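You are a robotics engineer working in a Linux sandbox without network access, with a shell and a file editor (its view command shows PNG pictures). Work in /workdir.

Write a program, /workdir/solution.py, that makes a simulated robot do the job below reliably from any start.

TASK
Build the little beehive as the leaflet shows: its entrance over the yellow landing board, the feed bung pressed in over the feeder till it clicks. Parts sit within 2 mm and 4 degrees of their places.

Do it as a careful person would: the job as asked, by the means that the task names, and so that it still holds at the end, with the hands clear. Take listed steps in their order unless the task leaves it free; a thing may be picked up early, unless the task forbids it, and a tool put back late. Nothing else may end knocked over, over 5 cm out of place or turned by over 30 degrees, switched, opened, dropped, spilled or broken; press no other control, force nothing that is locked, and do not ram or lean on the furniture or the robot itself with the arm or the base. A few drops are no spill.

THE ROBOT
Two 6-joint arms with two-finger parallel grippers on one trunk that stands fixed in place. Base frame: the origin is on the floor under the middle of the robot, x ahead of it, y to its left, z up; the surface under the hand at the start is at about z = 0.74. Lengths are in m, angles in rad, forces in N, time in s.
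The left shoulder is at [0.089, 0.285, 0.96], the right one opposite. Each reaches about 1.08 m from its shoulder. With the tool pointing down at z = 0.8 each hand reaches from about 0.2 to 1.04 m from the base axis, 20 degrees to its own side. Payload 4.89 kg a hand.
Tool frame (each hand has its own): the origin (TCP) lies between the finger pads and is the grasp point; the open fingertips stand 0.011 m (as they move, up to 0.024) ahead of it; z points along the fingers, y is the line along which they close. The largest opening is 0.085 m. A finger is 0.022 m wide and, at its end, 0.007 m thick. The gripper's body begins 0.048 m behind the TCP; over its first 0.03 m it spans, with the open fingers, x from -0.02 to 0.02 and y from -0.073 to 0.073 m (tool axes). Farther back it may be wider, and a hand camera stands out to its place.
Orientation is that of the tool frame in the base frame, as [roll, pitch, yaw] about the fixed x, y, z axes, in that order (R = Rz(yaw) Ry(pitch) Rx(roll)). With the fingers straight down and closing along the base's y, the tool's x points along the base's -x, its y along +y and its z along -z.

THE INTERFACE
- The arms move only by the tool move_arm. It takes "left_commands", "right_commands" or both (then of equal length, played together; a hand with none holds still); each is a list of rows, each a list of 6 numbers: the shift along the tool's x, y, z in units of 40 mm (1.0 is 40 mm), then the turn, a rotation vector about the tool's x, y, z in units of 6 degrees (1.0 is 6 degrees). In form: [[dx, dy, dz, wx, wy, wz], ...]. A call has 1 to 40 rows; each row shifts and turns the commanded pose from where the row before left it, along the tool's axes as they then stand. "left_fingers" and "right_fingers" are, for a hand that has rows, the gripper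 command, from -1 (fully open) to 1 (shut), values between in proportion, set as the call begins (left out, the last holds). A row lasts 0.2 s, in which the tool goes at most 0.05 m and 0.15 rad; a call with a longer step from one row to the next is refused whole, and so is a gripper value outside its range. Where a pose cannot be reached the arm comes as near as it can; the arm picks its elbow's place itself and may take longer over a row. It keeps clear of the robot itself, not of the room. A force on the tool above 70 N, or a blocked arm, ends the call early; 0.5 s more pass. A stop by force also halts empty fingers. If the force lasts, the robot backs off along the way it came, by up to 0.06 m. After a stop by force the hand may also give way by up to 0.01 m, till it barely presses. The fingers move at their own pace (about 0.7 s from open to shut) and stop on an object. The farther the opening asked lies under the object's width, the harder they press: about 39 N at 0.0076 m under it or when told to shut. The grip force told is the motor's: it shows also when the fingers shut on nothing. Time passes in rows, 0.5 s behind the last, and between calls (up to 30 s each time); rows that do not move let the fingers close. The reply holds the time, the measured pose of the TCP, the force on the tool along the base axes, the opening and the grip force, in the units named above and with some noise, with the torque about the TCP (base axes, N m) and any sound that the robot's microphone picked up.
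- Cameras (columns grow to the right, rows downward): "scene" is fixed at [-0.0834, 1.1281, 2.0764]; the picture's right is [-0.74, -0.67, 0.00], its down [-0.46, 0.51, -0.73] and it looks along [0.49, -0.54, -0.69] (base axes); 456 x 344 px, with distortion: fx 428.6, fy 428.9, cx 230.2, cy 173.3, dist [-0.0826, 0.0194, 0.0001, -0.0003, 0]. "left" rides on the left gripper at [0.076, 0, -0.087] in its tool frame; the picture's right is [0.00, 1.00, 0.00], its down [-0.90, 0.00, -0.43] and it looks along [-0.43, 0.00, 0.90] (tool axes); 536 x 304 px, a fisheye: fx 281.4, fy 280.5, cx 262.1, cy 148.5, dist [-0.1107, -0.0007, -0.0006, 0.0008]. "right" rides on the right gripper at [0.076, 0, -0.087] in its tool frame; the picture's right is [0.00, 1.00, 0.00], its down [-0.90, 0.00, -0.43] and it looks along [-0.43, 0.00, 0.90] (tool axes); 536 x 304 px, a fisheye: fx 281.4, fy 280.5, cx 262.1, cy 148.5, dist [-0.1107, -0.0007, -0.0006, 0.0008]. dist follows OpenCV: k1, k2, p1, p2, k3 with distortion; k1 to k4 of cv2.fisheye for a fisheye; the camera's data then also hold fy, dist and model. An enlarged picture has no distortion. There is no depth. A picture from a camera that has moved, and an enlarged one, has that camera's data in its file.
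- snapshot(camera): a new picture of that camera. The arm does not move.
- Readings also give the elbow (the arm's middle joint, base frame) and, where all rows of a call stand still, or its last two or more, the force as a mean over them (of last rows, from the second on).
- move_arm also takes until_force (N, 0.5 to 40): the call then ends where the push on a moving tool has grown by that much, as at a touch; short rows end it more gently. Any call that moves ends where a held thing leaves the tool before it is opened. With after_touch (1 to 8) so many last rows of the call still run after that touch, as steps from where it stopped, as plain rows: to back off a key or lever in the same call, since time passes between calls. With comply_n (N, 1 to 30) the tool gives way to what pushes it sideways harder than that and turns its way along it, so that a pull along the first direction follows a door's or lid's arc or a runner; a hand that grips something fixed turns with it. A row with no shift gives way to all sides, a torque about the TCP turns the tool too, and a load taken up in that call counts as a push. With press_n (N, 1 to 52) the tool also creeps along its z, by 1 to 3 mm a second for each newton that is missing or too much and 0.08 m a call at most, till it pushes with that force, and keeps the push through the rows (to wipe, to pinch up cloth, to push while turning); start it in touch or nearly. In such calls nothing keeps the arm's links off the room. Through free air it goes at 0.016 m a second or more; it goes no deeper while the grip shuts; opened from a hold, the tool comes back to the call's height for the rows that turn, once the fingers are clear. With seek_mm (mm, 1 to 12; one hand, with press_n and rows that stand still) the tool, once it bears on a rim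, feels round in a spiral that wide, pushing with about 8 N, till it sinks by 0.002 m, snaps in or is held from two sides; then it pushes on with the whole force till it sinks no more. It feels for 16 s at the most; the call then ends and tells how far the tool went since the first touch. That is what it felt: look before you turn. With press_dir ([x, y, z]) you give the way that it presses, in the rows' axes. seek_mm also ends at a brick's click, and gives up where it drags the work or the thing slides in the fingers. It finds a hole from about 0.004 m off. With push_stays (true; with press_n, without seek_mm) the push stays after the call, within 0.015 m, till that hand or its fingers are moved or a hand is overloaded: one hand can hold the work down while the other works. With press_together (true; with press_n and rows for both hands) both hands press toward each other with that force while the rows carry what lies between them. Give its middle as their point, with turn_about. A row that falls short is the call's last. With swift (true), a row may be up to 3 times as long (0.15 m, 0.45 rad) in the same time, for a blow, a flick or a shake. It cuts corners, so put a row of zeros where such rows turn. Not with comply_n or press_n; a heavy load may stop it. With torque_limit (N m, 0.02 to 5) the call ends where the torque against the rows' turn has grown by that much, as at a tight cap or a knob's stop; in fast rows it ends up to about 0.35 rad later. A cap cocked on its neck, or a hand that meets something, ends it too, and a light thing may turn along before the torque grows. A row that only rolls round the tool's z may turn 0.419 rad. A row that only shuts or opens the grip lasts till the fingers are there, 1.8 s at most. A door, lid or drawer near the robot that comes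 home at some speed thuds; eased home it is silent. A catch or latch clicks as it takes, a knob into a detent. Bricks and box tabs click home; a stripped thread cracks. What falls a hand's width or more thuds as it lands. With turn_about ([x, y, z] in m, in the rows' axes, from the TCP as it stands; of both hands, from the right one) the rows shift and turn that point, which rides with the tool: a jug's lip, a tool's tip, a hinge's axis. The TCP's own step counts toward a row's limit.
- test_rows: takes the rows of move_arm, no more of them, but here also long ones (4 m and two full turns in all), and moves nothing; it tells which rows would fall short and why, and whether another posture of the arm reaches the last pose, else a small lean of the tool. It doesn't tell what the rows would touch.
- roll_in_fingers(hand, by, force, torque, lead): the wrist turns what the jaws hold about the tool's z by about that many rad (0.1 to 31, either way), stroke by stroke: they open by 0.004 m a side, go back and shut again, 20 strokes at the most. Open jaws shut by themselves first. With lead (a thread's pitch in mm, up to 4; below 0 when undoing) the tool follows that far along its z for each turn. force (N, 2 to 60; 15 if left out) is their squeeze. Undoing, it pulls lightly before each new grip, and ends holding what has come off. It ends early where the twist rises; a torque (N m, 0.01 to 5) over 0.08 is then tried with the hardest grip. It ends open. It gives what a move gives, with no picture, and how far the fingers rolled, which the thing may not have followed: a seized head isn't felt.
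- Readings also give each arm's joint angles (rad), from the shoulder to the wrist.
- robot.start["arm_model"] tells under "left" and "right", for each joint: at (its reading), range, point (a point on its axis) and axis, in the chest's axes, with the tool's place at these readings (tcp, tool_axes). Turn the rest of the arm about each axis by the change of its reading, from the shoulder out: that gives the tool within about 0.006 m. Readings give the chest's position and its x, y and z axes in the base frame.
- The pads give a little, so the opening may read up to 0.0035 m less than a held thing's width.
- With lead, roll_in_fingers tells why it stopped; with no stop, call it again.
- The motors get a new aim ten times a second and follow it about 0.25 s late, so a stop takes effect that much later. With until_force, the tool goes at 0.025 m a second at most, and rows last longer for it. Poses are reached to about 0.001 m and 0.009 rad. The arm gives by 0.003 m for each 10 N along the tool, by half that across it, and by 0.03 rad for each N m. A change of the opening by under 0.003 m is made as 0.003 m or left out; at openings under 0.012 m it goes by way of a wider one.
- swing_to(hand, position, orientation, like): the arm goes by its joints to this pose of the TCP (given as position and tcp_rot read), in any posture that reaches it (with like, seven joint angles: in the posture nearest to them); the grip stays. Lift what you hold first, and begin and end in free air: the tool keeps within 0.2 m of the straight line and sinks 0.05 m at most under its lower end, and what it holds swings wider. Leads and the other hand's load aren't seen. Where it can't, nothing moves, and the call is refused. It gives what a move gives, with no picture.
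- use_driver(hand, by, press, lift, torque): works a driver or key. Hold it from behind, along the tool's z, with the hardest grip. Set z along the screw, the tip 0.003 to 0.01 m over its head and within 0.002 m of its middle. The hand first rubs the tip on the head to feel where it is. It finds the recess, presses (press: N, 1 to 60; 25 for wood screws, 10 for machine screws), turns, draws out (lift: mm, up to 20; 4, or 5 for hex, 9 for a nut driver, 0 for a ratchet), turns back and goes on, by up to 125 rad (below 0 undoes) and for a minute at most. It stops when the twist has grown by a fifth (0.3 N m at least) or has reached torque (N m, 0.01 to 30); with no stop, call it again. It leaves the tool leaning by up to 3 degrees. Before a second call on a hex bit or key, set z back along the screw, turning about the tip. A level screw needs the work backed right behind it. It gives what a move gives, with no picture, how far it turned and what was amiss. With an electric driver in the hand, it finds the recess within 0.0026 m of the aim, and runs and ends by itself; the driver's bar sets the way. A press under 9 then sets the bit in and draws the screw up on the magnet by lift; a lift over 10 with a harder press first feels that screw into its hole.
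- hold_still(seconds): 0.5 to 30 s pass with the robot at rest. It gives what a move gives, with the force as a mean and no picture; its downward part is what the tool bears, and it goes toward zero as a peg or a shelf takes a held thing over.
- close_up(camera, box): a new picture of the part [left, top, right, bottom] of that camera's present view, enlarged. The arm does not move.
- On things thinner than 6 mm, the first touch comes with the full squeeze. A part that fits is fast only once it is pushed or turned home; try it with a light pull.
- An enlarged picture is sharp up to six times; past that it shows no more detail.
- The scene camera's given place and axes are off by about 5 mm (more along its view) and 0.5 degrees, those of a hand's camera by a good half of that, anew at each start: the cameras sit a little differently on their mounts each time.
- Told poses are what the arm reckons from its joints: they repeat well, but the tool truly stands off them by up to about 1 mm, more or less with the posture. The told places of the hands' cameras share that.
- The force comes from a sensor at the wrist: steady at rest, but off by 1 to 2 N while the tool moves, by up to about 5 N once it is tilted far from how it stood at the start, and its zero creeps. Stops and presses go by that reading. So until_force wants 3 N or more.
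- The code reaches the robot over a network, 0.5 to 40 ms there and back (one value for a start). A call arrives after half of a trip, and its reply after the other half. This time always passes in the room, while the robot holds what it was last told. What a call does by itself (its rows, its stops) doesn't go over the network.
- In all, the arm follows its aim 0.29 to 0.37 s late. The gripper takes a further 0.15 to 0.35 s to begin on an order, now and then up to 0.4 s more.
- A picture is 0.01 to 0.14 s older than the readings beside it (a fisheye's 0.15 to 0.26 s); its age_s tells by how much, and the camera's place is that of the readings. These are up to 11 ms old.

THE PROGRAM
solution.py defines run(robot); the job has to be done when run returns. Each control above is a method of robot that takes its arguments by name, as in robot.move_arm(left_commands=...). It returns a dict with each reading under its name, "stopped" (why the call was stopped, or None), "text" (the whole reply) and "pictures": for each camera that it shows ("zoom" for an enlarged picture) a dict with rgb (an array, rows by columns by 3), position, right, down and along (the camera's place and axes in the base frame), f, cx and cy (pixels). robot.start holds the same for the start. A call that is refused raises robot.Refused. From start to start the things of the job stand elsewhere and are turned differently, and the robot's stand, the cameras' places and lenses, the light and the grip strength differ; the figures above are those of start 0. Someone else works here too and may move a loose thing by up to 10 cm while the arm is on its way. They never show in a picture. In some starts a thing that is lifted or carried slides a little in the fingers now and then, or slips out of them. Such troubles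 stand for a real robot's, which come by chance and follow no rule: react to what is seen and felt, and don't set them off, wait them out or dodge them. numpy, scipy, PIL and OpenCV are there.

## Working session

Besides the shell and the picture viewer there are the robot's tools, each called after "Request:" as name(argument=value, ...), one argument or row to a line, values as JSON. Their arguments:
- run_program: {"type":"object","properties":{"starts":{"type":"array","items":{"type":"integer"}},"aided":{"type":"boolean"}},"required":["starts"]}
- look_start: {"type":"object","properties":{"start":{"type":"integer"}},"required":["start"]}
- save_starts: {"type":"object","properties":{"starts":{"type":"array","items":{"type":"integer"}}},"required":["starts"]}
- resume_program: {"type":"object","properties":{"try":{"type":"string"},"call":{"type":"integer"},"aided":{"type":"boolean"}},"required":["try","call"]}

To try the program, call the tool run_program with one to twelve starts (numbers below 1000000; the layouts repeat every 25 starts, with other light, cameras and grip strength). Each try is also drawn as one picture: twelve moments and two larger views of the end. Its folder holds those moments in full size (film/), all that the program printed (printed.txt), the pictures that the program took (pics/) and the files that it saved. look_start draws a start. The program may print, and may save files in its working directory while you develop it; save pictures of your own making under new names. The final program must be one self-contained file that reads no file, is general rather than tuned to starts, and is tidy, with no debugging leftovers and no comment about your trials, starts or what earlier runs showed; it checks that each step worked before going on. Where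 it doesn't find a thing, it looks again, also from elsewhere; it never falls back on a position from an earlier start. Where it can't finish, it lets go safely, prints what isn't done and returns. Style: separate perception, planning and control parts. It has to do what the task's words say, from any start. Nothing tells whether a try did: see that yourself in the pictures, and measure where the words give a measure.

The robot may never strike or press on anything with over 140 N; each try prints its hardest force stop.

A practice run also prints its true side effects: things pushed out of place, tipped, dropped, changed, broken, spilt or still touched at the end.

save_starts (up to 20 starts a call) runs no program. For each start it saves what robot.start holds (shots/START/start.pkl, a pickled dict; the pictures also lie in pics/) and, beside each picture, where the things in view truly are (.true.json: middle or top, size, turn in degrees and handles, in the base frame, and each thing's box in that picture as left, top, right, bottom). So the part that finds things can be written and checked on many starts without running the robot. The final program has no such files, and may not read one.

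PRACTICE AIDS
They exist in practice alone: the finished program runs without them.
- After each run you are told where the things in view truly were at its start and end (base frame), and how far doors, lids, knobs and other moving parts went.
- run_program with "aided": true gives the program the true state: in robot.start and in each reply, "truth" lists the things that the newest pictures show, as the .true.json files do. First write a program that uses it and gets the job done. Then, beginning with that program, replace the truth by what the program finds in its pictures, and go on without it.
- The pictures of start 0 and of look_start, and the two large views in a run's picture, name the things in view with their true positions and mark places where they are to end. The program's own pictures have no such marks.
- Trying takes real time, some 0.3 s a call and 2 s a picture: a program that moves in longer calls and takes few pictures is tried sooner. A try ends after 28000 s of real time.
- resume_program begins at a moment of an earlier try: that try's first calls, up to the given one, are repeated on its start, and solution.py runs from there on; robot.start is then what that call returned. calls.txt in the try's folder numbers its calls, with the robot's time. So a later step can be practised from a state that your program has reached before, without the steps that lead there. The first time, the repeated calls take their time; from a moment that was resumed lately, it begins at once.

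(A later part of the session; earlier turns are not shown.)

```bash
cd /workdir; cat src/10_geometry.py src/20_shape.py src/21_parts.py src/22_catalogue.py
```

```text
"""Builds the little beehive of the leaflet with two arms.

The file has five parts: geometry, models of the parts, perception, planning and control.
Poses are 4x4 matrices in the base frame. The hive's frame has x along its long side towards the
feeder, y from the entrance to the back and z up.
"""
import collections
import contextlib
import copy
import dataclasses
import functools
import itertools

import cv2
import numpy as np
from scipy.spatial.transform import Rotation

# ======================================================================================
# Geometry
# ======================================================================================

MM = 0.001
DEG = np.pi / 180
UP = np.array([0.0, 0.0, 1.0])
TOOL_DOWN = np.diag([-1.0, 1.0, -1.0])
TABLE_Z = 0.74
HANDS = ("left", "right")


def first(pair):
    return pair[0]


def unit(v):
    return np.asarray(v, float) / np.linalg.norm(v)


def wrap(angle, period=2 * np.pi):
    return (angle + period / 2) % period - period / 2


def rot(vector):
    return cv2.Rodrigues(np.asarray(vector, float))[0]


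def rot_x(angle):
    return rot([angle, 0, 0])


def rot_y(angle):
    return rot([0, angle, 0])


def rot_z(angle):
    return rot([0, 0, angle])


def rot_vector(matrix):
    return Rotation.from_matrix(matrix).as_rotvec()


def pose(position=(0, 0, 0), rotation=None):
    result = np.eye(4)
    result[:3, 3] = position
    if rotation is not None:
        result[:3, :3] = rotation
    return result


def flat_pose(x, y, yaw, z=TABLE_Z):
    return pose([x, y, z], rot_z(yaw))


def inverse(t):
    return np.linalg.inv(t)


def apply(t, points):
    return np.asarray(points, float) @ t[:3, :3].T + t[:3, 3]


def shifted(t, shift):
    """The pose moved along the base axes."""
    return pose(t[:3, 3] + shift, t[:3, :3])


def nudged(t, change, pivot=None):
    """The pose shifted by change[:3] and turned by change[3:] about the pivot, in outer axes."""
    pivot = t[:3, 3] if pivot is None else pivot
    turn = rot(change[3:])
    return pose(pivot + turn @ (t[:3, 3] - pivot) + change[:3], turn @ t[:3, :3])


def yaw_of(t):
    return np.arctan2(t[1, 0], t[0, 0])


def tilt_of(t):
    return np.arccos(np.clip(t[2, 2], -1, 1))


def leans(t):
    """Whether the pose is neither upright nor upside down."""
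    return abs(t[2, 2]) < np.cos(10 * DEG)


def turn_between(a, b):
    return np.linalg.norm(rot_vector(a[:3, :3].T @ b[:3, :3]))


def distance(a, b):
    return np.linalg.norm(a[:3, 3] - b[:3, 3])


def blend(a, b, share):
    turn = rot_vector(a[:3, :3].T @ b[:3, :3])
    return pose(a[:3, 3] + share * (b[:3, 3] - a[:3, 3]), a[:3, :3] @ rot(share * turn))


def box_corners(low, high):
    return np.array(list(itertools.product(*zip(low, high))))


def rays_hit_boxes(starts, ends, low, high):
    """Which of the segments from starts to ends pass through any of the boxes."""
    way = np.broadcast_to(ends, starts.shape) - starts
    way = np.where(np.abs(way) < 1e-9, 1e-9, way)
    enter, leave = 0.0, 1.0
    for k in range(3):
        a, b = ((side[:, k, None] - starts[:, k]) / way[:, k] for side in (low, high))
        enter, leave = np.maximum(enter, np.minimum(a, b)), np.minimum(leave, np.maximum(a, b))
    return (enter < leave).any(0)


# ======================================================================================
# Models of the parts
# ======================================================================================


class Shape:
    """A part made of boxes (x0, x1, y0, y1, z0, z1, material) and upright cylinders
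    (x, y, radius, z0, z1, material), with round holes (x, y, radius, z0, z1). All in mm."""

    def __init__(self, boxes=(), cylinders=(), holes=(), spacing=3.0):
        self.boxes = list(boxes)
        self.cylinders = [(np.array(c[:5]) * MM, c[5]) for c in cylinders]
        self.holes = [np.array(h) * MM for h in holes]
        self.box_low = np.array([b[0:6:2] for b in boxes], float).reshape(-1, 3) * MM
        self.box_high = np.array([b[1:6:2] for b in boxes], float).reshape(-1, 3) * MM
        self.box_material = [b[6] for b in boxes]
        lows, highs = list(self.box_low), list(self.box_high)
        for (x, y, r, z0, z1), _ in self.cylinders:
            for a, b in ((0.96, 0.25), (0.25, 0.96), (0.82, 0.55), (0.55, 0.82)):
                lows.append([x - a * r, y - b * r, z0])
                highs.append([x + a * r, y + b * r, z1])
        self.low, self.high = np.array(lows), np.array(highs)
        self.corners = box_corners(self.low.min(0), self.high.max(0))
        self.centre = self.corners.mean(0)
        self.radius = np.linalg.norm(self.corners[0] - self.centre)
        self.spacing = spacing * MM

    def material_at(self, points):
        """The material at each point, '' in the air. Later boxes lie over earlier ones."""
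        result = np.full(len(points), "", dtype="U8")
        for low, high, material in zip(self.box_low, self.box_high, self.box_material):
            result[((points > low) & (points < high)).all(1)] = material
        for (x, y, r, z0, z1), material in self.cylinders + [(h, "") for h in self.holes]:
            within = np.hypot(points[:, 0] - x, points[:, 1] - y) < r
            result[within & (points[:, 2] > z0) & (points[:, 2] < z1)] = material
        return result

    def edges(self):
        """Points and tangents along the creases and the borders between colours."""
        points, tangents, firsts, seconds = [], [], [], []
        axes, spacing = np.eye(3), self.spacing
        for (low, high), k in itertools.product(zip(self.box_low, self.box_high), range(3)):
            i, j = (k + 1) % 3, (k + 2) % 3
            count = int((high[k] - low[k]) / spacing)
            along = low[k] + (np.arange(count) + 0.5) * (high[k] - low[k]) / max(count, 1)
            for a, b, t in itertools.product((low[i], high[i]), (low[j], high[j]), along):
                points.append(a * axes[i] + b * axes[j] + t * axes[k])
                tangents.append(axes[k]), firsts.append(axes[i]), seconds.append(axes[j])
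        for x, y, r, z0, z1 in [c for c, _ in self.cylinders] + self.holes:
            angles = np.linspace(0, 2 * np.pi, max(16, int(4 * np.pi * r / spacing)), endpoint=False)
            for z, angle in itertools.product((z0, z1), angles):
                out = np.array([np.cos(angle), np.sin(angle), 0])
                points.append(np.array([x, y, z]) + r * out)
                tangents.append(np.cross(UP, out)), firsts.append(out), seconds.append(UP)
        points, tangents, firsts, seconds = map(np.array, (points, tangents, firsts, seconds))
        around = np.array([self.material_at(points + 0.05 * MM * (a * firsts + b * seconds))
                           for a, b in ((1, 1), (1, -1), (-1, -1), (-1, 1))])
        solid = around != ""
        flush = (solid.sum(0) == 2) & (solid[0] != solid[2])
        one_colour = ((around == np.sort(around, axis=0)[-1]) | ~solid).all(0)
        keep = np.flatnonzero(solid.any(0) & ~solid.all(0) & ~(flush & one_colour))
        grain = np.where(np.abs(tangents[keep]) > 0.999, 0.8 * spacing, 0.3 * MM)
        keys = np.c_[np.round(points[keep] / grain), np.round(tangents[keep])]
        keep = keep[np.sort(np.unique(keys, axis=0, return_index=True)[1])]
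        return points[keep], tangents[keep]

    def skin(self):
        """Points spread over the faces, with their normals and materials."""
        points, normals = [], []
        for (low, high), k, sign in itertools.product(zip(self.box_low, self.box_high), range(3), (-1, 1)):
            counts = np.maximum(1, ((high - low) / (2.5 * self.spacing)).astype(int))
            ticks = [low[i] + (np.arange(counts[i]) + 0.5) * (high[i] - low[i]) / counts[i] for i in range(3)]
            ticks[k] = [high[k] if sign > 0 else low[k]]
            points += itertools.product(*ticks)
            normals += [sign * np.eye(3)[k]] * (len(points) - len(normals))
        for ((x, y, r, z0, z1), _), angle in itertools.product(self.cylinders, np.arange(12) * np.pi / 6):
            out = np.array([np.cos(angle), np.sin(angle), 0])
            for share, z, normal in ((0.6, z1, UP), (0.6, z0, -UP), (1.0, (z0 + z1) / 2, out)):
                points.append(np.array([x, y, z]) + share * r * out)
                normals.append(normal)
        points, normals = np.array(points), np.array(normals)
        materials = self.material_at(points - 0.05 * MM * normals)
        keep = (materials != "") & (self.material_at(points + 0.05 * MM * normals) == "")
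        return points[keep], normals[keep], materials[keep]

    def patches(self, eye):
        """Points on the faces that are seen from the eye, and their materials."""
        points, normals, materials = self.skin
        sight = eye - points
        seen = (sight * normals).sum(1) > 0.3 * np.linalg.norm(sight, axis=1)
        seen[seen] = ~self.hides(points[seen], eye, -0.15 * MM)
        return points[seen], materials[seen]

    def outline(self, eye):
        """Edge points and their tangents that are seen from the eye, all in the part's frame."""
        points, tangents = [self.edges[0]], [self.edges[1]]
        for (x, y, r, z0, z1), _ in self.cylinders:
            away = np.hypot(eye[0] - x, eye[1] - y)
            if away > 1.5 * r:
                heights = np.arange(z0 + 1.5 * MM, z1 - MM, 1.5 * MM)
                for side in (-1, 1):
                    angle = np.arctan2(eye[1] - y, eye[0] - x) + side * np.arccos(r / away)
                    rim = np.array([x + r * np.cos(angle), y + r * np.sin(angle), 0])
                    points.append(rim + np.outer(heights, UP))
                    tangents.append(np.tile(UP, (len(heights), 1)))
        points, tangents = np.vstack(points), np.vstack(tangents)
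        seen = ~self.hides(points, eye, -0.15 * MM)
        return points[seen], tangents[seen]

    def hides(self, points, eye, margin=0.0):
        return rays_hit_boxes(points, eye, self.low - margin, self.high + margin)


def gap(a, place_a, b, place_b, enough=0.05):
    """About how far two shapes are apart, below 0 where they overlap. Only exact up to `enough`."""
    relative = inverse(place_a) @ place_b
    corners = apply(relative, b.corners)
    apart = np.maximum(corners.min(0) - a.high, a.low - corners.max(0)).max(1)
    near = apart < enough
    if not near.any():
        return apart.min()
    turn = relative[:3, :3]
    axes = np.vstack([np.eye(3), turn.T, np.cross(np.eye(3)[:, None], turn.T).reshape(9, 3)])
    lengths = np.linalg.norm(axes, axis=1)
    axes = (axes[lengths > 1e-3] / lengths[lengths > 1e-3, None]).T
    middle_a, middle_b = (a.low + a.high)[near] / 2 @ axes, apply(relative, (b.low + b.high) / 2) @ axes
    half_a, half_b = (a.high - a.low)[near] / 2 @ np.abs(axes), (b.high - b.low) / 2 @ np.abs(turn.T @ axes)
    return (np.abs(middle_a[:, None] - middle_b) - half_a[:, None] - half_b).max(2).min()


def height_over_table(shape, place):
    """How far the shape's lowest point is over the table."""
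    upward = place[2, :3]
    return np.minimum(shape.low * upward, shape.high * upward).sum(1).min() + place[2, 3] - TABLE_Z


def joined(parts):
    """One shape from the boxes of several; parts lists each shape with its offset in mm."""
    return Shape([(b[0] + x, b[1] + x, b[2] + y, b[3] + y, b[4] + z, b[5] + z, b[6])
                  for shape, (x, y, z) in parts for b in shape.boxes])


def mirrored(boxes, axis):
    """The boxes together with their mirror images along the axis."""
    images = [b[:2 * axis] + (-b[2 * axis + 1], -b[2 * axis]) + b[2 * axis + 2:] for b in boxes]
    return list(boxes) + images


FLOOR = Shape([(-97, 97, -67, 67, 0, 14, "wood"), (-91.5, -7.5, -105, -67, 0, 14, "yellow"),
               (-70, 18, -22, 22, 13, 14, "black"), (-84, -77, -54, 54, 14, 20, "wood"),
               (25.5, 84, -54, 54, 14, 20, "wood")] + mirrored([(-77, 25.5, 29.2, 54, 14, 20, "wood")], 1))
MESH = Shape([(-50, 50, -28, 28, 0, 4, "steel"), (-44, 44, -22, 22, 3, 4, "grid"), (-19, 19, -3, 3, 4, 18, "steel")])
BODY = Shape(mirrored([(85, 97, -67, 67, 0, 110, "blue")], 0)
             + mirrored([(-85, 85, 61.5, 67, 95, 110, "blue"), (-85, 85, 55, 67, 16, 95, "blue"),
                         (-85, -71.5, 55, 61.5, 95, 110, "wood"), (-52.5, -35.5, 55, 61.5, 95, 110, "wood"),
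                         (-16.5, 0.5, 55, 61.5, 95, 110, "wood"), (19.5, 85, 55, 61.5, 95, 110, "wood"),
                         (30.4, 34.2, 51, 55, 7, 104, "wood"), (41.8, 45.6, 51, 55, 7, 104, "wood")], 1)
             + [(-85, 85, 55, 67, 0, 16, "blue"), (-85, -67.5, -67, -55, 0, 16, "blue"),
                (-31.5, 85, -67, -55, 0, 16, "blue"),
                (-83.6, -77.3, -74, -67, 0, 51, "wood"), (-21.7, -15.4, -74, -67, 0, 51, "wood"),
                (-83.6, -71.3, -78, -74, 0, 50, "wood"), (-27.7, -15.4, -78, -74, 0, 50, "wood")])
SLIDE = Shape([(-27, 27, -3, 3, 0, 74, "red"), (-8.7, 8.7, -20, -3, 56, 74, "red")]
              + [(x - 0.9, x + 0.9, -3, 3, 4, 16, "slot") for x in np.linspace(-15, 15, 7)], spacing=2)
DIVISION = Shape([(-3, 3, -54, 54, 0, 97, "wood"), (-3, 3, -34, 34, 62, 90, "zinc")]
                 + mirrored([(-3, 3, 3, 29, z - 2.1, z + 2.1, "black") for z in (68, 76, 84)], 1), spacing=1.5)
FEEDER = Shape(mirrored([(16, 19, -52, 52, 3, 96, "white")], 0) + mirrored([(-16, 16, 49, 52, 3, 96, "white")], 1)
               + [(-16, 16, -3, 3, 76, 96, "white"), (-17.5, 17.5, -50.5, 50.5, 0, 3, "white")])
FRAME = Shape([(-9, 9, -60.5, 60.5, 73, 81, "wood"), (-1, 1, -42, 42, 6, 73, "wax"), (-7.5, 7.5, -42, 42, 0, 6, "wood")]
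              + mirrored([(-7.5, 7.5, 42, 48, 0, 73, "wood")], 1))
CROWN = Shape([(-97, 97, -67, 67, 4, 12, "wood"), (-84, 84, -54, 54, 0, 4, "wood"), (0, 12, -58, 58, 12, 30, "wood")]
              + mirrored([(88, 97, -58, 58, 12, 30, "wood")], 0) + mirrored([(-97, 97, 58, 67, 12, 30, "wood")], 1),
              holes=[(-44, 0, 7.2, -1, 12), (60.2, 0, 14.3, -1, 12)])
BUNG = Shape(cylinders=[(0, 0, 14, 0, 11, "wood"), (0, 0, 17.8, 11, 27, "brown")], spacing=2)
PLUG = Shape(cylinders=[(0, 0, 4.6, 0, 8, "wax"), (0, 0, 6.8, 8, 19, "wood"), (0, 0, 10.8, 19, 35, "orange")], spacing=2)
ROOF = Shape([(-106, 106, -76, 76, 0, 30, "green"), (-60, 60, -7, 7, 30, 48, "wood")])
RACK = Shape([(-107, 107, -48, 48, 0, 8, "wood")]
             + [(x - 3, x + 3, -50, 50, 8, 22, "wood") for x in (-104, -89, -61.5, -38.5, -15.5, 7.5, 30.5, 53.5, 80, 96)])
BLOCK = Shape([(-24, 24, -50, 50, 0, 24, "wood")], cylinders=[(0, 22, 14.6, 23, 24.1, "black"), (0, -28, 7.5, 23, 24.1, "black")])
LEAFLET_FOOT = Shape([(0, 8, -212, 212, 0, 1, "white")])
LEAFLET = Shape([(25 * k, 200 - 25 * k, -212, 212, 0, 68 * (k + 1), "white") for k in range(4)])


WIDEST = 0.085


def fingertip_ahead(opening):
    """How far the fingertips stand ahead of the TCP; the fingers swing on links."""
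    return np.sqrt(0.0575 ** 2 - (opening / 2 - 0.0055) ** 2) - 0.033


@functools.lru_cache(maxsize=None)
def _hand_shape(opening_mm, with_camera):
    half, tip = opening_mm / 2, fingertip_ahead(opening_mm * MM) / MM
    knuckle = max(half + 32, 64)
    finger = [(-11, 11, half, half + 7.5, tip - 38, tip), (-8, 8, half + 7.5, half + 13.5, tip - 38, tip - 6),
              (-13, 13, half + 1, half + 22, tip - 45, tip - 33), (-14, 14, half, half + 32, tip - 58, tip - 38),
              (-20, 20, half * 0.6, knuckle, -78, tip - 54)]
    trunk = [(-20, 20, -38, 38, -78, -50), (-38, 38, -45, 45, -142, -72), (-45, 45, -45, 45, -190, -142),
             (-60, 60, -60, 60, -305, -190)]
    camera = [(58, 104, -22, 22, -122, -78), (30, 70, -12, 12, -135, -100)] if with_camera else []
    return Shape([box + ("hand",) for box in mirrored(finger, 1) + trunk + camera])


def hand_shape(opening, with_camera=True):
    """The gripper and the wrist in the tool's frame."""
    return _hand_shape(int(round(opening / MM)), with_camera)


OPEN_PADS = Shape(mirrored([(-10.8, 4, 42.9, 43.1, -22, 10.8, "hand"), (10.8, 11, 43.9, 49.4, -26.4, 8, "hand"),
                            (6.2, 11, 43.9, 49.4, -26.4, -26.2, "hand")], 1), spacing=1)
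CAMERA_IN_TOOL = pose([0.076, 0, -0.087], rot_y(-25.5 * DEG) @ rot_z(90 * DEG))


@dataclasses.dataclass(eq=False)
class Grip:
    """A way to hold a part. Only a `balanced` grip can lift it; the others can drag it.
    A `shallow` grip is taken with the fingertips right down on the part."""
    tool: np.ndarray
    width: float
    opening: float
    cost: float
    balanced: bool
    shallow: bool


def pinch(point, closing, width, play=12, tilts=(0, 15, 30, 45), down=(0, 0, -1), cost=0.0, balanced=True,
          shallow=False):
    """Grips that close along `closing` on something `width` mm wide. They come from `down`, or tilted
    from it about the closing line, and their fingertips go as deep as the point (mm)."""
    grips, down = [], np.array(down, float)
    for tilt, side in itertools.product({sign * t * DEG for t in tilts for sign in (1, -1)}, (1, -1)):
        across = side * np.array(closing, float)
        along = rot(tilt * across) @ down
        tip = (np.array(point) - down * (11 * abs(np.sin(tilt)) + 6 * np.cos(tilt)) + 6 * along) * MM
        tool = pose(tip - along * fingertip_ahead(width * MM), np.c_[np.cross(across, along), across, along])
        effort = cost + 3 * tilt ** 2 + abs(tilt) * (6 if shallow else 1)
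        grips.append(Grip(tool, width * MM, min(width + play, 85) * MM, effort, balanced, shallow))
    return grips


def pinch_round(height, width, down=(0, 0, -1), cost=0.0):
    closings = [(np.cos(angle), np.sin(angle), 0) for angle in np.arange(6) * np.pi / 6]
    return [grip for closing in closings for grip in pinch((0, 0, height), closing, width, 12, (0, 15, 30), down, cost)]


def pinch_lying(height, width, past_middle):
    """Grips on a round part that lies on its side."""
    return pinch((0, -past_middle, height), (1, 0, 0), width, tilts=(0, 15, 30), down=(0, -1, 0), cost=2)


def pinch_ends(half_length, heights, width):
    """Grips on the upright ends of a board or a frame, for when it leans on something."""
    return [grip for side, height in itertools.product((1, -1), heights)
            for grip in pinch((0, side * half_length, height), (1, 0, 0), width, 7, (30, 45, 60), (0, -side, 0), cost=3)]


def lying(shape, rotation=None, lift=0.0):
    """The shape's pose over the table's top when it rests on it, turned like this, with its middle at the origin."""
    place = pose(rotation=rotation)
    middle = apply(place, shape.centre)
    return shifted(place, [-middle[0], -middle[1], lift - height_over_table(shape, shifted(place, TABLE_Z * UP))])


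def tipped(shape, axis, angles):
    return [lying(shape, rot(np.multiply(axis, angle * DEG))) for angle in angles]


@dataclasses.dataclass(eq=False)
class Kind:
    """A kind of part. `turns` is in how many turns about its z it looks the same, `rests` are the ways it is
    laid down, and `tumbles` further ways it may lie after a fall. One that `tips` may end leaning at any angle
    about its y. `mass` (kg) is given where it matters."""
    name: str
    shape: Shape
    turns: int = 1
    grips: list = ()
    rests: list = ()
    tumbles: list = ()
    tips: bool = False
    mass: float = 0.0

    def __post_init__(self):
        self.rests, self.tumbles = list(self.rests) or [lying(self.shape)], list(self.tumbles)

    def alike(self, place):
        return [place @ pose(rotation=rot_z(2 * np.pi * k / self.turns)) for k in range(self.turns)]


X, Y, Z, ROUND = (1, 0, 0), (0, 1, 0), (0, 0, 1), 12
RACK_BED = 8

HIVE_FLOOR = Kind("floor", FLOOR, mass=0.23, grips=sum(
    [pinch((2, y, 14.6), Y, 24.8, tilts=(0, 10), shallow=True) for y in (-41.6, 41.6)]
    + [pinch((x, y, 14.6), Y, 24.8, balanced=False, shallow=True) for x in (-56, 2) for y in (-41.6, 41.6)]
    + [pinch((x, y, 14.6), X, width, balanced=False, shallow=True) for x, width in ((54.7, 58.5), (-80.5, 7))
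       for y in (-10, 10)], []))
MESH_SCREEN = Kind("mesh screen", MESH, 2, pinch((0, 0, 6), Y, 6, tilts=(0, 15, 30)))
HIVE_BODY = Kind("body", BODY, mass=0.45, grips=sum(
    [pinch((0, y, 80), Y, 12, play=20) for y in (-61, 61)]
    + [pinch((x, 0, 80), X, 12, play=20, cost=0.6) for x in (-91, 91)]
    + [pinch((x, y, 85), Y, 12, play=20, balanced=False) for x in (-62, 62) for y in (-61, 61)]
    + [pinch((x, y, 85), X, 12, play=20, balanced=False) for x in (-91, 91) for y in (-30, 30)], []))
ENTRANCE_SLIDE = Kind("entrance slide", SLIDE, grips=sum(
    [pinch((0, y, z), X, 54, play, (0, 15, 30), (0, -1, 0), abs(z - 32) / 20 + (y + 7) / 8 + 2 / play)
     for y in (-7, -3) for z in (14, 24, 32, 42, 52) for play in (7, 14)]
    + [pinch((0, y, 58), X, 17.4, tilts=(0, 10, 20), cost=(-16 - y) / 10) for y in (-16, -19)]
    + [pinch((0, -5, 65), X, 17.4, down=Y, tilts=(0, 25, 50), cost=1)], []),
    rests=tipped(SLIDE, X, (73, 50, 95, -90)), tumbles=[lying(SLIDE, lift=RACK_BED * MM)])
DIVISION_BOARD = Kind("division board", DIVISION, 2, rests=[lying(DIVISION, lift=RACK_BED * MM)],
                      tumbles=tipped(DIVISION, Y, (90,)), tips=True,
                      grips=pinch((0, 0, 80), X, 6, tilts=(0, 15, 30)) + pinch((0, 0, 89), X, 6, 8, (0, 15), cost=2)
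                      + pinch_ends(42, (50, 80), 6))
FONDANT_FEEDER = Kind("feeder", FEEDER, 2, pinch((0, 0, 78), Y, 6, 16, tilts=(0, 10)))
WAX_FRAME = Kind("wax frame", FRAME, 2, grips=sum(
    [pinch((0, 0, z), X, 18, 10, tilts=(0, 15, 30), cost=(z - 68) / 7) for z in (68, 71, 73)]
    + [pinch((-3 * side, y, 40.5), Z, 81, tilts=(0, 15), down=(-side, 0, 0), cost=3) for side in (1, -1) for y in (-33, 33)]
    + [pinch((1.6 * side, y, 28), Y, 6, tilts=(0, 15, 30), down=(-side, 0, 0), cost=4) for side in (1, -1) for y in (-45, 45)]
    + [pinch_ends(38, (30, 50), 15)], []),
    rests=[lying(FRAME, lift=RACK_BED * MM)], tumbles=tipped(FRAME, Y, (90,)), tips=True)
CROWN_BOARD = Kind("crown board", CROWN, grips=pinch((6, 0, 14.5), X, 12, 16, tilts=(0, 15, 30)))
FEED_BUNG = Kind("feed bung", BUNG, ROUND, tumbles=tipped(BUNG, X, (180, 90)),
                 grips=pinch_round(14, 35.6) + pinch_round(8, 28, Z, 2) + pinch_lying(-2, 28, 12) + pinch_lying(19, 35.6, 12))
CELL_PLUG = Kind("cell plug", PLUG, ROUND, tumbles=tipped(PLUG, X, (180, 72, 90)),
                 grips=pinch_round(22, 21.6) + pinch_round(16, 13.6, Z, 2) + pinch_lying(5, 13.6, 7) + pinch_lying(28, 21.6, 7))
HIVE_ROOF = Kind("roof", ROOF, 2, pinch((0, 0, 32), Y, 14, 16)
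                 + sum([pinch((x, 0, 32), Y, 14, 16, balanced=False) for x in (-45, 45)], []))
FRAME_RACK, BUNG_BLOCK, LEAFLET_STAND = Kind("rack", RACK), Kind("bung block", BLOCK), Kind("leaflet", LEAFLET)

RACK_SLOTS = [(DIVISION_BOARD, 88), (WAX_FRAME, 42), (WAX_FRAME, -4), (WAX_FRAME, -50)]
FULL_RACK = joined([(RACK, (0, 0, 0))] + [(kind.shape, (x, 0, RACK_BED)) for kind, x in RACK_SLOTS])


@dataclasses.dataclass(eq=False)
class Step:
    """A step of the leaflet: the part goes to `seat` in the frame of the part `host`, coming down the
    last `depth` within it. It may be let go up to `drop` above its seat. All in mm.

    A part that `covers` its host hides it from the hand's camera. One with a `stand_off` is held that far
    aside while it is measured. One that `clicks` has to be pressed home."""
    kind: Kind
    host: Kind
    seat: tuple
    depth: float
    drop: float = 0.0
    covers: bool = False
    stand_off: tuple = (0, 0, 0)
    clicks: bool = False

    def goals(self, host):
        return self.kind.alike(host @ pose(np.array(self.seat) * MM))


STEPS = [
    Step(MESH_SCREEN, HIVE_FLOOR, (-25.8, 0, 14), 6),
    Step(HIVE_BODY, HIVE_FLOOR, (0, 0, 14), 6, covers=True),
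    Step(ENTRANCE_SLIDE, HIVE_BODY, (-49.5, -70.5, 0), 51, stand_off=(0, -6, 0)),
    Step(DIVISION_BOARD, HIVE_BODY, (38, 0, 6), 104),
    Step(FONDANT_FEEDER, HIVE_BODY, (65.4, 0, 6), 104),
    Step(WAX_FRAME, HIVE_BODY, (10, 0, 22), 88, 12),
    Step(WAX_FRAME, HIVE_BODY, (-26, 0, 22), 88, 12),
    Step(WAX_FRAME, HIVE_BODY, (-62, 0, 22), 88, 12),
    Step(CROWN_BOARD, HIVE_BODY, (0, 0, 106), 4, covers=True),
    Step(FEED_BUNG, CROWN_BOARD, (60.2, 0, 1), 11, clicks=True),
    Step(CELL_PLUG, CROWN_BOARD, (-44, 0, -7), 19),
    Step(HIVE_ROOF, CROWN_BOARD, (0, 0, 8), 22, covers=True),
]
```

```bash
cd /workdir; cat src/30_vision.py src/31_search.py
```

```text
# ======================================================================================
# Perception: pictures and fitting models to their edges
# ======================================================================================


# Colour of each material against the table's: log red/green, log green/blue and log brightness,
# then how far each of the three may stray.
TONES = {
    "table": (0.0, 0.0, 0.0, 0.05, 0.07, 0.6), "wood": (0.09, 0.07, 0.0, 0.055, 0.085, 0.7),
    "orange": (0.38, 0.54, -0.15, 0.12, 0.19, 0.7), "red": (0.67, 0.03, -0.4, 0.17, 0.14, 0.8),
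    "slot": (0.58, 0.0, -0.8, 0.25, 0.15, 0.5), "brown": (0.23, 0.09, -0.7, 0.06, 0.11, 0.7),
    "white": (-0.13, -0.13, 0.3, 0.045, 0.06, 0.7), "blue": (-0.38, -0.35, -0.4, 0.12, 0.12, 0.8),
    "green": (-0.4, 0.02, -0.5, 0.11, 0.12, 0.7), "yellow": (0.04, 0.77, -0.1, 0.08, 0.2, 0.7),
    "wax": (0.18, 0.75, -0.7, 0.13, 0.35, 0.9), "steel": (-0.19, -0.24, 0.3, 0.05, 0.06, 0.6),
    "grid": (-0.18, -0.21, 0.0, 0.045, 0.055, 0.5), "black": (0.02, 0.03, -1.0, 0.18, 0.25, 0.45),
    "zinc": (0.0, 0.0, -0.6, 0.15, 0.2, 0.6),
}


class Camera:
    """What has been learnt about a camera: how it sits on its mount and how it sees the table."""

    def __init__(self):
        self.mount = np.eye(4)
        self.table_tone = np.array([0.21, 0.32, 0.0])


class View:
    """A picture from a hand's camera, with the tool's pose and the opening at which it was taken."""

    def __init__(self, picture, source, hand, tool, opening):
        self.source, self.hand, self.tool, self.opening = source, hand, tool, opening
        self.told = tool @ CAMERA_IN_TOOL
        self.focal = np.array([picture["f"], picture.get("fy", picture["f"])])
        self.middle = np.array([picture["cx"], picture["cy"]])
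        self.model, self.dist = picture.get("model"), picture.get("dist")
        self.rgb = picture["rgb"]
        self.hidden = [(hand_shape(opening, False), tool)]
        self._gradients = {}

    @property
    def camera(self):
        return self.told @ self.source.mount

    @property
    def eye(self):
        return self.camera[:3, 3]

    def project(self, points, camera=None):
        local = apply(inverse(self.camera if camera is None else camera), points)
        flat, depth = local[..., :2], local[..., 2:]
        if self.model == "fisheye":
            radius = np.linalg.norm(flat, axis=-1, keepdims=True) + 1e-12
            angle = np.minimum(np.arctan2(radius, depth), 1.6)
            flat = flat / radius * angle * (1 + sum(k * angle ** (2 * i + 2) for i, k in enumerate(self.dist)))
        else:
            flat = flat / np.maximum(depth, 1e-4)
        return flat * self.focal + self.middle

    def covers(self, pixels, border=3):
        rows, columns = self.rgb.shape[:2]
        inside = (pixels > border).all(-1) & (pixels < [columns - 1 - border, rows - 1 - border]).all(-1)
        if self.model == "fisheye":
            inside &= np.linalg.norm((pixels - self.middle) / self.focal, axis=-1) < 0.88
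        return inside

    def sees(self, points, skip=None):
        """Which points are in the picture and not behind any of the things in `hidden`."""
        seen = self.covers(self.project(points))
        for shape, place in self.hidden:
            if shape is not skip and seen.any():
                back = inverse(place)
                seen[seen] = ~shape.hides(apply(back, points[seen]), apply(back, self.eye), MM)
        return seen

    def slant(self, point):
        """How far from straight down the camera looks at the point."""
        return np.arccos(unit(self.eye - point)[2])

    def pixels_per_metre(self, point):
        local = apply(inverse(self.camera), point)
        return self.focal[0] / (np.linalg.norm(local) if self.model == "fisheye" else max(local[2], 0.02))

    def gradients(self, blur):
        """Column and row gradients of the logarithm of each colour."""
        blur = max(0.8, round(blur * 2) / 2)
        if blur not in self._gradients:
            image = np.log(cv2.GaussianBlur(self.rgb.astype(np.float32), (0, 0), blur) + 0.2 * self.rgb.mean())
            grey = image.mean(2, keepdims=True)
            image = (grey + 2.0 * (image - grey)).astype(np.float32)
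            self._gradients[blur] = [cv2.Sobel(image, cv2.CV_32F, *d, ksize=1) * blur for d in ((1, 0), (0, 1))]
        return self._gradients[blur]

    def tones(self):
        """The picture as log red/green, log green/blue and log brightness against the usual one."""
        image = np.log(cv2.GaussianBlur(self.rgb.astype(np.float32), (0, 0), 0.9) + 3)
        rows, columns = image.shape[:2]
        brightness = image.mean(2)
        brightness -= np.percentile(brightness[:3 * rows // 4, columns // 6:5 * columns // 6], 60)
        return np.dstack([image[..., 0] - image[..., 1], image[..., 1] - image[..., 2], brightness])

    def likeness(self, tones, material):
        """From 0 to 1, how well tones of this picture match the material."""
        usual, stray = np.reshape(TONES[material], (2, 3))
        off = (tones - np.float32(self.source.table_tone + usual)) / np.float32(stray)
        return np.exp(np.square(off) @ np.full(3, -0.5, np.float32))


def sample(image, pixels):
    """Bilinear samples of the image at pixels of the shape (rows, columns, 2)."""
    return cv2.remap(image, np.ascontiguousarray(pixels, np.float32), None, cv2.INTER_LINEAR)


class EdgeProfiles:
    """Edge strength across each visible model edge of one part in one view."""
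    STEP = 0.5

    def __init__(self, view, shape, place, reach, most=1500):
        self.view = view
        points, tangents = shape.outline(apply(inverse(place), view.eye))
        seen = view.sees(apply(place, points), skip=shape)
        seen = np.flatnonzero(seen)[::seen.sum() // most + 1]
        points, tangents = points[seen], tangents[seen]
        pixels = view.project(apply(place, points))
        along = view.project(apply(place, points + MM * tangents)) - pixels
        self.scale = view.pixels_per_metre(apply(place, shape.centre))
        length = np.linalg.norm(along, axis=1)
        long_enough = length > 0.25 * MM * self.scale
        self.points, self.tangents, self.pixels = points[long_enough], tangents[long_enough], pixels[long_enough]
        along = along[long_enough] / length[long_enough, None]
        self.share = self._shares()
        self.normals = along[:, ::-1] * [1, -1]
        half = int(max(reach * self.scale, 3) / self.STEP) + 1
        self.offsets = np.arange(-half, half + 1) * self.STEP
        self.strength = np.zeros((len(self.points), len(self.offsets)), np.float32)
        if len(self.points):
            gx, gy = view.gradients(0.2 * MM * self.scale)
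            line = self.pixels[:, None] + self.offsets[:, None] * self.normals[:, None]
            spread = max(1.0, 0.8 * MM * self.scale)
            nx, ny = self.normals[:, 0, None, None], self.normals[:, 1, None, None]
            across = sum(nx * sample(gx, line + k * spread * along[:, None])
                         + ny * sample(gy, line + k * spread * along[:, None]) for k in (-1, 0, 1)) / 3
            self.strength = np.linalg.norm(across, axis=2)
        self._find_peaks()

    def _shares(self):
        """The weight of each point. The points of one edge err together, so a long edge counts little more than a short one."""
        lines = np.round(np.c_[np.cross(self.points, self.tangents) / (0.1 * MM), 10 * np.abs(self.tangents)])
        _, line, counts = np.unique(lines, axis=0, return_inverse=True, return_counts=True)
        return 1 / (0.4 + counts[line.ravel()] / 14)

    def _find_peaks(self):
        before, here, after = self.strength[:, :-2], self.strength[:, 1:-1], self.strength[:, 2:]
        is_peak = (here > before) & (here >= after) & (here > 0.015)
        self.peak_weight = np.where(is_peak, here ** 2 / (here ** 2 + 0.06 ** 2), 0.0)
        bend = np.minimum(before - 2 * here + after, -1e-9)
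        self.peak_offset = self.offsets[1:-1] + self.STEP * np.clip(0.5 * (before - after) / bend, -1, 1)

    def moved(self, place, camera=None):
        """How far each edge point lies along its normal from where it was sampled, in pixels."""
        return ((self.view.project(apply(place, self.points), camera) - self.pixels) * self.normals).sum(1)

    def pull(self, moved, spread):
        """For each edge point the offset of the picture's edge that it belongs to, and a weight."""
        sigma = max(spread * self.scale, 0.6)
        weights = self.peak_weight * np.exp(-0.5 * ((self.peak_offset - moved[:, None]) / sigma) ** 2)
        total = weights.sum(1)
        return (weights * self.peak_offset).sum(1) / (total + 1e-9), total / (total + 0.25), sigma

    def equations(self, moved_at, x, spread):
        """Normal equations for the step from x that brings the edge points onto the picture's edges."""
        moved, slopes = slopes_of(moved_at, x)
        target, weight, sigma = self.pull(moved, spread)
        weighted = slopes * weight * self.share * 0.25 / sigma ** 2
        return weighted @ slopes.T, weighted @ (target - moved)

    def closeness(self, spread):
        """For each edge point and offset, from 0 to 1, how clearly the picture has an edge near there."""
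        sigma = max(spread * self.scale, 0.7) / self.STEP
        padded = np.pad(self.peak_weight, ((0, 0), (1, 1)))
        result = padded.copy()
        for k in range(1, min(int(2.5 * sigma) + 1, padded.shape[1])):
            faded = padded * np.exp(-0.5 * (k / sigma) ** 2)
            result[:, k:] = np.maximum(result[:, k:], faded[:, :-k])
            result[:, :-k] = np.maximum(result[:, :-k], faded[:, k:])
        return result

    def look_up(self, table, moved):
        columns = np.clip(np.round((moved - self.offsets[0]) / self.STEP).astype(int), 0, len(self.offsets) - 1)
        return table[np.arange(len(table)), columns]


SCHEDULE = ((3 * MM, 1.0 * MM), (2 * MM, 0.5 * MM))


def leeway_of(shifts, turns):
    """How far a pose may be off: three shifts in mm and three turns in degrees."""
    return np.r_[np.multiply(shifts, MM), np.multiply(turns, DEG)]


STANDING = leeway_of((9, 9, 0.15), (0.05, 0.05, 6))
STANDING_NEAR = leeway_of((3, 3, 0.15), (0.05, 0.05, 2))


def slopes_of(moved_at, x):
    moved = moved_at(x)
    return moved, np.array([moved_at(x + d) - moved for d in 1e-5 * np.eye(len(x))]) / 1e-5


def likeliest_change(profiles, placed, leeway):
    """Tries many changes within the leeway, then ever nearer to the best, with the edges' motion taken as linear."""
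    random = np.random.default_rng(0)
    motions = [slopes_of(lambda x: edges.moved(placed(x)), np.zeros(6)) for edges in profiles]
    tries = np.vstack([np.zeros(6), random.uniform(-1, 1, (3000, 6))])
    for spread, scatter in ((1.2 * MM, 0.12), (0.8 * MM, 0.05), (0.5 * MM, 0.0)):
        score = sum(edges.look_up(edges.closeness(spread), moved + (tries * leeway) @ slopes) @ edges.share
                    for edges, (moved, slopes) in zip(profiles, motions))
        best = tries[np.argsort(-score * (1 - 0.01 * (tries ** 2).sum(1)))[:25]]
        tries = np.vstack([best, np.repeat(best, 40, axis=0) + scatter * random.normal(size=(1000, 6))])
    return best[0] * leeway


def edge_quality(shape, place, views):
    """From about 0 for chance to 1, how well the shape's edges lie on those of the pictures."""
    here, chance, shares = [], [], []
    for edges in (EdgeProfiles(view, shape, place, 5 * MM) for view in views):
        table = edges.closeness(0.5 * MM)
        here.extend(edges.look_up(table, np.zeros(len(table))))
        chance.extend(table.mean(1))
        shares.extend(edges.share)
    if len(here) <= 12:
        return 0.0
    here, chance = np.average([here, chance], axis=1, weights=shares)
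    return (here - chance) / (1 - chance)


def fit_pose(shape, start, views, leeway, pivot=None, axes=np.eye(3)):
    """The pose within the leeway of start at which the shape's edges lie on those of the pictures.

    The leeway counts along the axes and about the pivot."""
    pivot = apply(start, shape.centre) if pivot is None else pivot

    def placed(x):
        return nudged(start, np.r_[axes @ x[:3], axes @ x[3:]], pivot)

    reach = min(np.linalg.norm(leeway[:3]) + shape.radius * leeway[3:].max(), 25 * MM)
    change = likeliest_change([EdgeProfiles(view, shape, start, reach, most=350) for view in views], placed, leeway)
    for reach, spread in SCHEDULE:
        profiles = [EdgeProfiles(view, shape, placed(change), reach) for view in views]
        for _ in range(5):
            normal, right = np.diag(leeway ** -2.0), -change / leeway ** 2
            for edges in profiles:
                matrix, vector = edges.equations(lambda x: edges.moved(placed(x)), change, spread)
                normal, right = normal + matrix, right + vector
            change = change + 1.3 * np.linalg.solve(normal, right)
    return placed(change)


def locate_camera(views):
    """Corrects where a hand's camera sits on its mount, from how it sees the pads of the wide open fingers.
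    A fit can slide along the fingers; the right one has the end of the pads' light flanks where the picture has it."""
    views = [copy.copy(view) for view in views]
    for view in views:
        view.hidden, view.told = [], CAMERA_IN_TOOL

    def step_in_brightness(place):
        light, dark = (apply(place, MM * np.array([[(11, y, z) for y in (-48, -45.5, 45.5, 48)]])) for z in (-24.4, -28.4))
        return np.mean([(sample(view.tones, view.project(light)) - sample(view.tones, view.project(dark)))[..., 2]
                        for view in views])

    camera = views[0].camera
    rough = fit_pose(OPEN_PADS, np.eye(4), views, leeway_of((8, 8, 13), (0.2, 0.2, 0.4)), camera[:3, 3], camera[:3, :3])
    fits = [fit_pose(OPEN_PADS, shifted(rough, slid * MM * UP), views, leeway_of((1, 1, 1), (0.05, 0.05, 0.3)))
            for slid in range(-9, 13, 3)]
    pads = max(fits, key=lambda place: edge_quality(OPEN_PADS, place, views) + 0.3 * step_in_brightness(place))
    views[0].source.mount = inverse(CAMERA_IN_TOOL) @ inverse(pads) @ camera


def calibrate(standing, views):
    """Corrects how the hand cameras are turned on their mounts, from pictures of parts that stand on the table.

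    standing: a list of [shape, pose]; the poses are refined along with the cameras."""
    sources = list({id(view.source): view.source for view in views}.values())
    leeway = np.r_[np.tile(leeway_of((0.03, 0.03, 0.06), (0.3, 0.3, 0.1)), len(sources)),
                   np.tile([20 * MM, 20 * MM, 10 * DEG], len(standing))]
    mounts, places = [source.mount for source in sources], [place for _, place in standing]

    def mounted(c, x):
        return mounts[c] @ nudged(np.eye(4), x, inverse(CAMERA_IN_TOOL)[:3, 3])

    def placed(k, x):
        return nudged(places[k], np.array([x[0], x[1], 0, 0, 0, x[2]]))

    change = np.zeros(len(leeway))
    for reach, spread in ((9 * MM, 4 * MM), (7 * MM, 3 * MM), (5 * MM, 2 * MM)) + SCHEDULE + SCHEDULE[-1:]:
        pairs = []
        for (k, (shape, place)), view in itertools.product(enumerate(standing), views):
            if view.covers(view.project(apply(place, shape.centre))) and view.slant(place[:3, 3]) < 50 * DEG:
                c = sources.index(view.source)
                slots = np.r_[6 * c + np.arange(6), 6 * len(sources) + 3 * k + np.arange(3)]
                pairs.append((EdgeProfiles(view, shape, place, reach), c, k, slots))
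        for _ in range(3):
            normal, right = np.diag(leeway ** -2.0), -change / leeway ** 2
            for edges, c, k, slots in pairs:
                matrix, vector = edges.equations(
                    lambda x: edges.moved(placed(k, x[6:]), edges.view.told @ mounted(c, x[:6])), change[slots], spread)
                normal[np.ix_(slots, slots)] += matrix
                right[slots] += vector
            change = change + 1.3 * np.linalg.solve(normal, right)
        for c, source in enumerate(sources):
            source.mount = mounted(c, change[6 * c:6 * c + 6])
        for k, entry in enumerate(standing):
            entry[1] = placed(k, change[6 * len(sources) + 3 * k:])


def colour_match(shape, place, views):
    """From 0 to 1, how well the faces of the shape have their colours in the pictures."""
    matches = {}
    for view in views:
        points, materials = shape.patches(apply(inverse(place), view.eye))
        points = apply(place, points)
        seen = view.sees(points, skip=shape)
        for material in np.unique(materials[seen]):
            tones = sample(view.tones, view.project(points[seen & (materials == material)])[None])[0]
            matches.setdefault(material, []).extend(view.likeness(tones, material))
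    weights = [np.sqrt(len(values)) for values in matches.values()]
    return np.average([np.mean(values) for values in matches.values()], weights=weights) if matches else 0.0


# ======================================================================================
# Perception: searching an area for a part
# ======================================================================================


def table_tone(views):
    """The usual colour of the table's top in these pictures."""
    spots = np.array(list(itertools.product(np.arange(0.68, 1.0, 0.01), np.arange(-0.5, 0.5, 0.01), [TABLE_Z])))
    tones = np.vstack([sample(view.tones, view.project(spots[view.sees(spots)])[None])[0] for view in views])
    tone = np.median(tones, axis=0)
    for width in (0.1, 0.06, 0.04):
        tone = np.median(tones[np.abs(tones - tone)[:, :2].max(1) < width], axis=0)
    return tone * [1, 1, 0]


class Overlay:
    """Pictures laid over each other on level planes. What stands at a plane's height comes out sharp.
    The things that the views know of are left out if it is `masked`."""
    CELL = 3 * MM
    LEVEL = 4 * MM
    DIRECTIONS = 12

    def __init__(self, views, low, high, margin=0.14, masked=True):
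        self.views, self.pad = views, int(margin / self.CELL)
        self.origin = np.asarray(low[:2]) - self.pad * self.CELL
        quarter = np.ceil(((np.asarray(high[:2]) - low[:2]) / self.CELL + 2 * self.pad) / 4).astype(int)
        self.size = 4 * quarter - 2 * self.pad
        self.grid = self.origin + self.CELL * np.indices(4 * quarter).transpose(1, 2, 0)
        self.coarse_grid = self.origin + self.CELL * (4 * np.indices(quarter).transpose(1, 2, 0) + 1.5)
        self.masks = [self._clear_pixels(view, view.hidden if masked else view.hidden[:1]) for view in views]
        self.tensors = [self._edge_tensor(view) for view in views]

    @staticmethod
    def _clear_pixels(view, hidden):
        mask = np.ascontiguousarray(view.covers(np.indices(view.rgb.shape[1::-1]).T), np.float32)
        for shape, place in hidden:
            for low, high in zip(shape.low, shape.high):
                points = apply(place, list(itertools.product(*np.linspace(low, high, 3).T)))
                points = points[apply(inverse(view.camera), points)[:, 2] > 0.01]
                if len(points):
                    cv2.fillConvexPoly(mask, cv2.convexHull(view.project(points).astype(np.int32)), 0)
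        return cv2.erode(mask, np.ones((5, 5)))

    def _edge_tensor(self, view):
        scale = view.focal[0] / max(0.1, view.eye[2] - TABLE_Z)
        gx, gy = view.gradients(1.2 * MM * scale)
        tensor = np.dstack([(gx * gx).sum(2), (gx * gy).sum(2), (gy * gy).sum(2)])
        tensor /= tensor[..., :1] + tensor[..., 2:] + 0.12 ** 2
        return cv2.GaussianBlur(tensor, (0, 0), 1.5 * MM * scale)

    @functools.lru_cache(maxsize=3)
    def _plane(self, level):
        """For each view: where the plane's cells are in the picture, and how much the view counts there."""
        height = TABLE_Z + level * self.LEVEL
        points = np.dstack([self.coarse_grid, np.full(self.coarse_grid.shape[:2], height)])
        pixels, weights = [], []
        for view, mask in zip(self.views, self.masks):
            steepness = abs(view.eye[2] - height) / np.linalg.norm(points - view.eye, axis=2)
            pixels.append(cv2.resize(view.project(points).astype(np.float32), None, fx=4, fy=4))
            weights.append(sample(mask, pixels[-1]) * cv2.resize(steepness.astype(np.float32) ** 6, None, fx=4, fy=4))
        total = sum(weights) + 0.01
        return [(p, w / total) for p, w in zip(pixels, weights)]

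    @functools.lru_cache(maxsize=5)
    def _likeness(self, material):
        return [view.likeness(view.tones, material) for view in self.views]

    @functools.lru_cache(maxsize=50)
    def colour(self, level, material):
        return sum(weight * sample(image, pixels) for image, (pixels, weight) in zip(self._likeness(material), self._plane(level)))

    @functools.lru_cache(maxsize=30)
    def _edges(self, level):
        """Edge strength times the cosine and the sine of twice the direction of the edge's normal."""
        cosine, sine = 0, 0
        for tensor, (pixels, weight) in zip(self.tensors, self._plane(level)):
            a, b, c = cv2.split(sample(tensor, pixels))
            (ux, vx), (uy, vy) = (cv2.split(np.gradient(pixels, axis=k)) for k in (0, 1))
            xx, yy = a * ux * ux + 2 * b * ux * vx + c * vx * vx, a * uy * uy + 2 * b * uy * vy + c * vy * vy
            xy = a * ux * uy + b * (ux * vy + uy * vx) + c * vx * vy
            share = weight * (a + c) / (xx + yy + 1e-9)
            cosine, sine = cosine + share * (xx - yy), sine + share * 2 * xy
        return cosine, sine

    @functools.lru_cache(maxsize=120)
    def edge(self, level, direction):
        cosine, sine = self._edges(level)
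        angle = 2 * np.pi * direction / self.DIRECTIONS
        return np.maximum(0, -float(np.cos(angle)) * cosine - float(np.sin(angle)) * sine)

    def _template(self, shape, rest):
        eye = apply(inverse(rest), [0, 0, 50.0])
        points, tangents = shape.outline(eye)
        tangents = tangents @ rest[:3, :3].T
        level = np.flatnonzero(np.abs(tangents[:, 2]) < 0.7)
        level = level[np.linspace(0, len(level) - 1, min(90, len(level))).astype(int)]
        edges = apply(rest, points[level]), np.arctan2(tangents[level, 1], tangents[level, 0])
        points, materials = shape.patches(eye)
        chosen = []
        for material in np.unique(materials):
            same = np.flatnonzero(materials == material)
            chosen.extend(same[np.linspace(0, len(same) - 1, int(2 * np.sqrt(len(same)))).astype(int)])
        return edges, (apply(rest, points[chosen]), materials[chosen])

    def _gather(self, maps, points):
        total = np.zeros(self.size, np.float32)
        cells = np.clip(self.pad + np.round(points[:, :2] / self.CELL).astype(int), 0, 2 * self.pad)
        for image, (i, j) in zip(maps, cells):
            total += image[i:i + self.size[0], j:j + self.size[1]]
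        return total / len(points)

    def candidates(self, shape, rest, yaws, count):
        """The likeliest poses of the shape, lying like `rest` (a pose over the table) but turned by any of yaws."""
        (edge_points, headings), (patch_points, materials) = self._template(shape, rest)
        edge_levels, patch_levels = (np.round(p[:, 2] / self.LEVEL).astype(int) for p in (edge_points, patch_points))
        for level in np.unique(np.r_[edge_levels, patch_levels]):
            self._edges(level), [self.colour(level, m) for m in materials[patch_levels == level]]
        colours = [self.colour(level, material) for level, material in zip(patch_levels, materials)]
        best, best_yaw = np.zeros(self.size, np.float32), np.zeros(self.size)
        for yaw in yaws:
            directions = np.round((headings + yaw) / np.pi * self.DIRECTIONS).astype(int) % self.DIRECTIONS
            edges = [self.edge(level, direction) for level, direction in zip(edge_levels, directions)]
            score = self._gather(edges, edge_points @ rot_z(yaw).T) * self._gather(colours, patch_points @ rot_z(yaw).T)
            best_yaw[score > best] = yaw
            best = np.maximum(best, score)
        found = []
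        for _ in range(count):
            i, j = np.unravel_index(best.argmax(), best.shape)
            if best[i, j] > 0:
                found.append((float(best[i, j]), flat_pose(*self.grid[i + self.pad, j + self.pad], best_yaw[i, j]) @ rest))
            best[max(0, i - 5):i + 6, max(0, j - 5):j + 6] = 0
        return found
```

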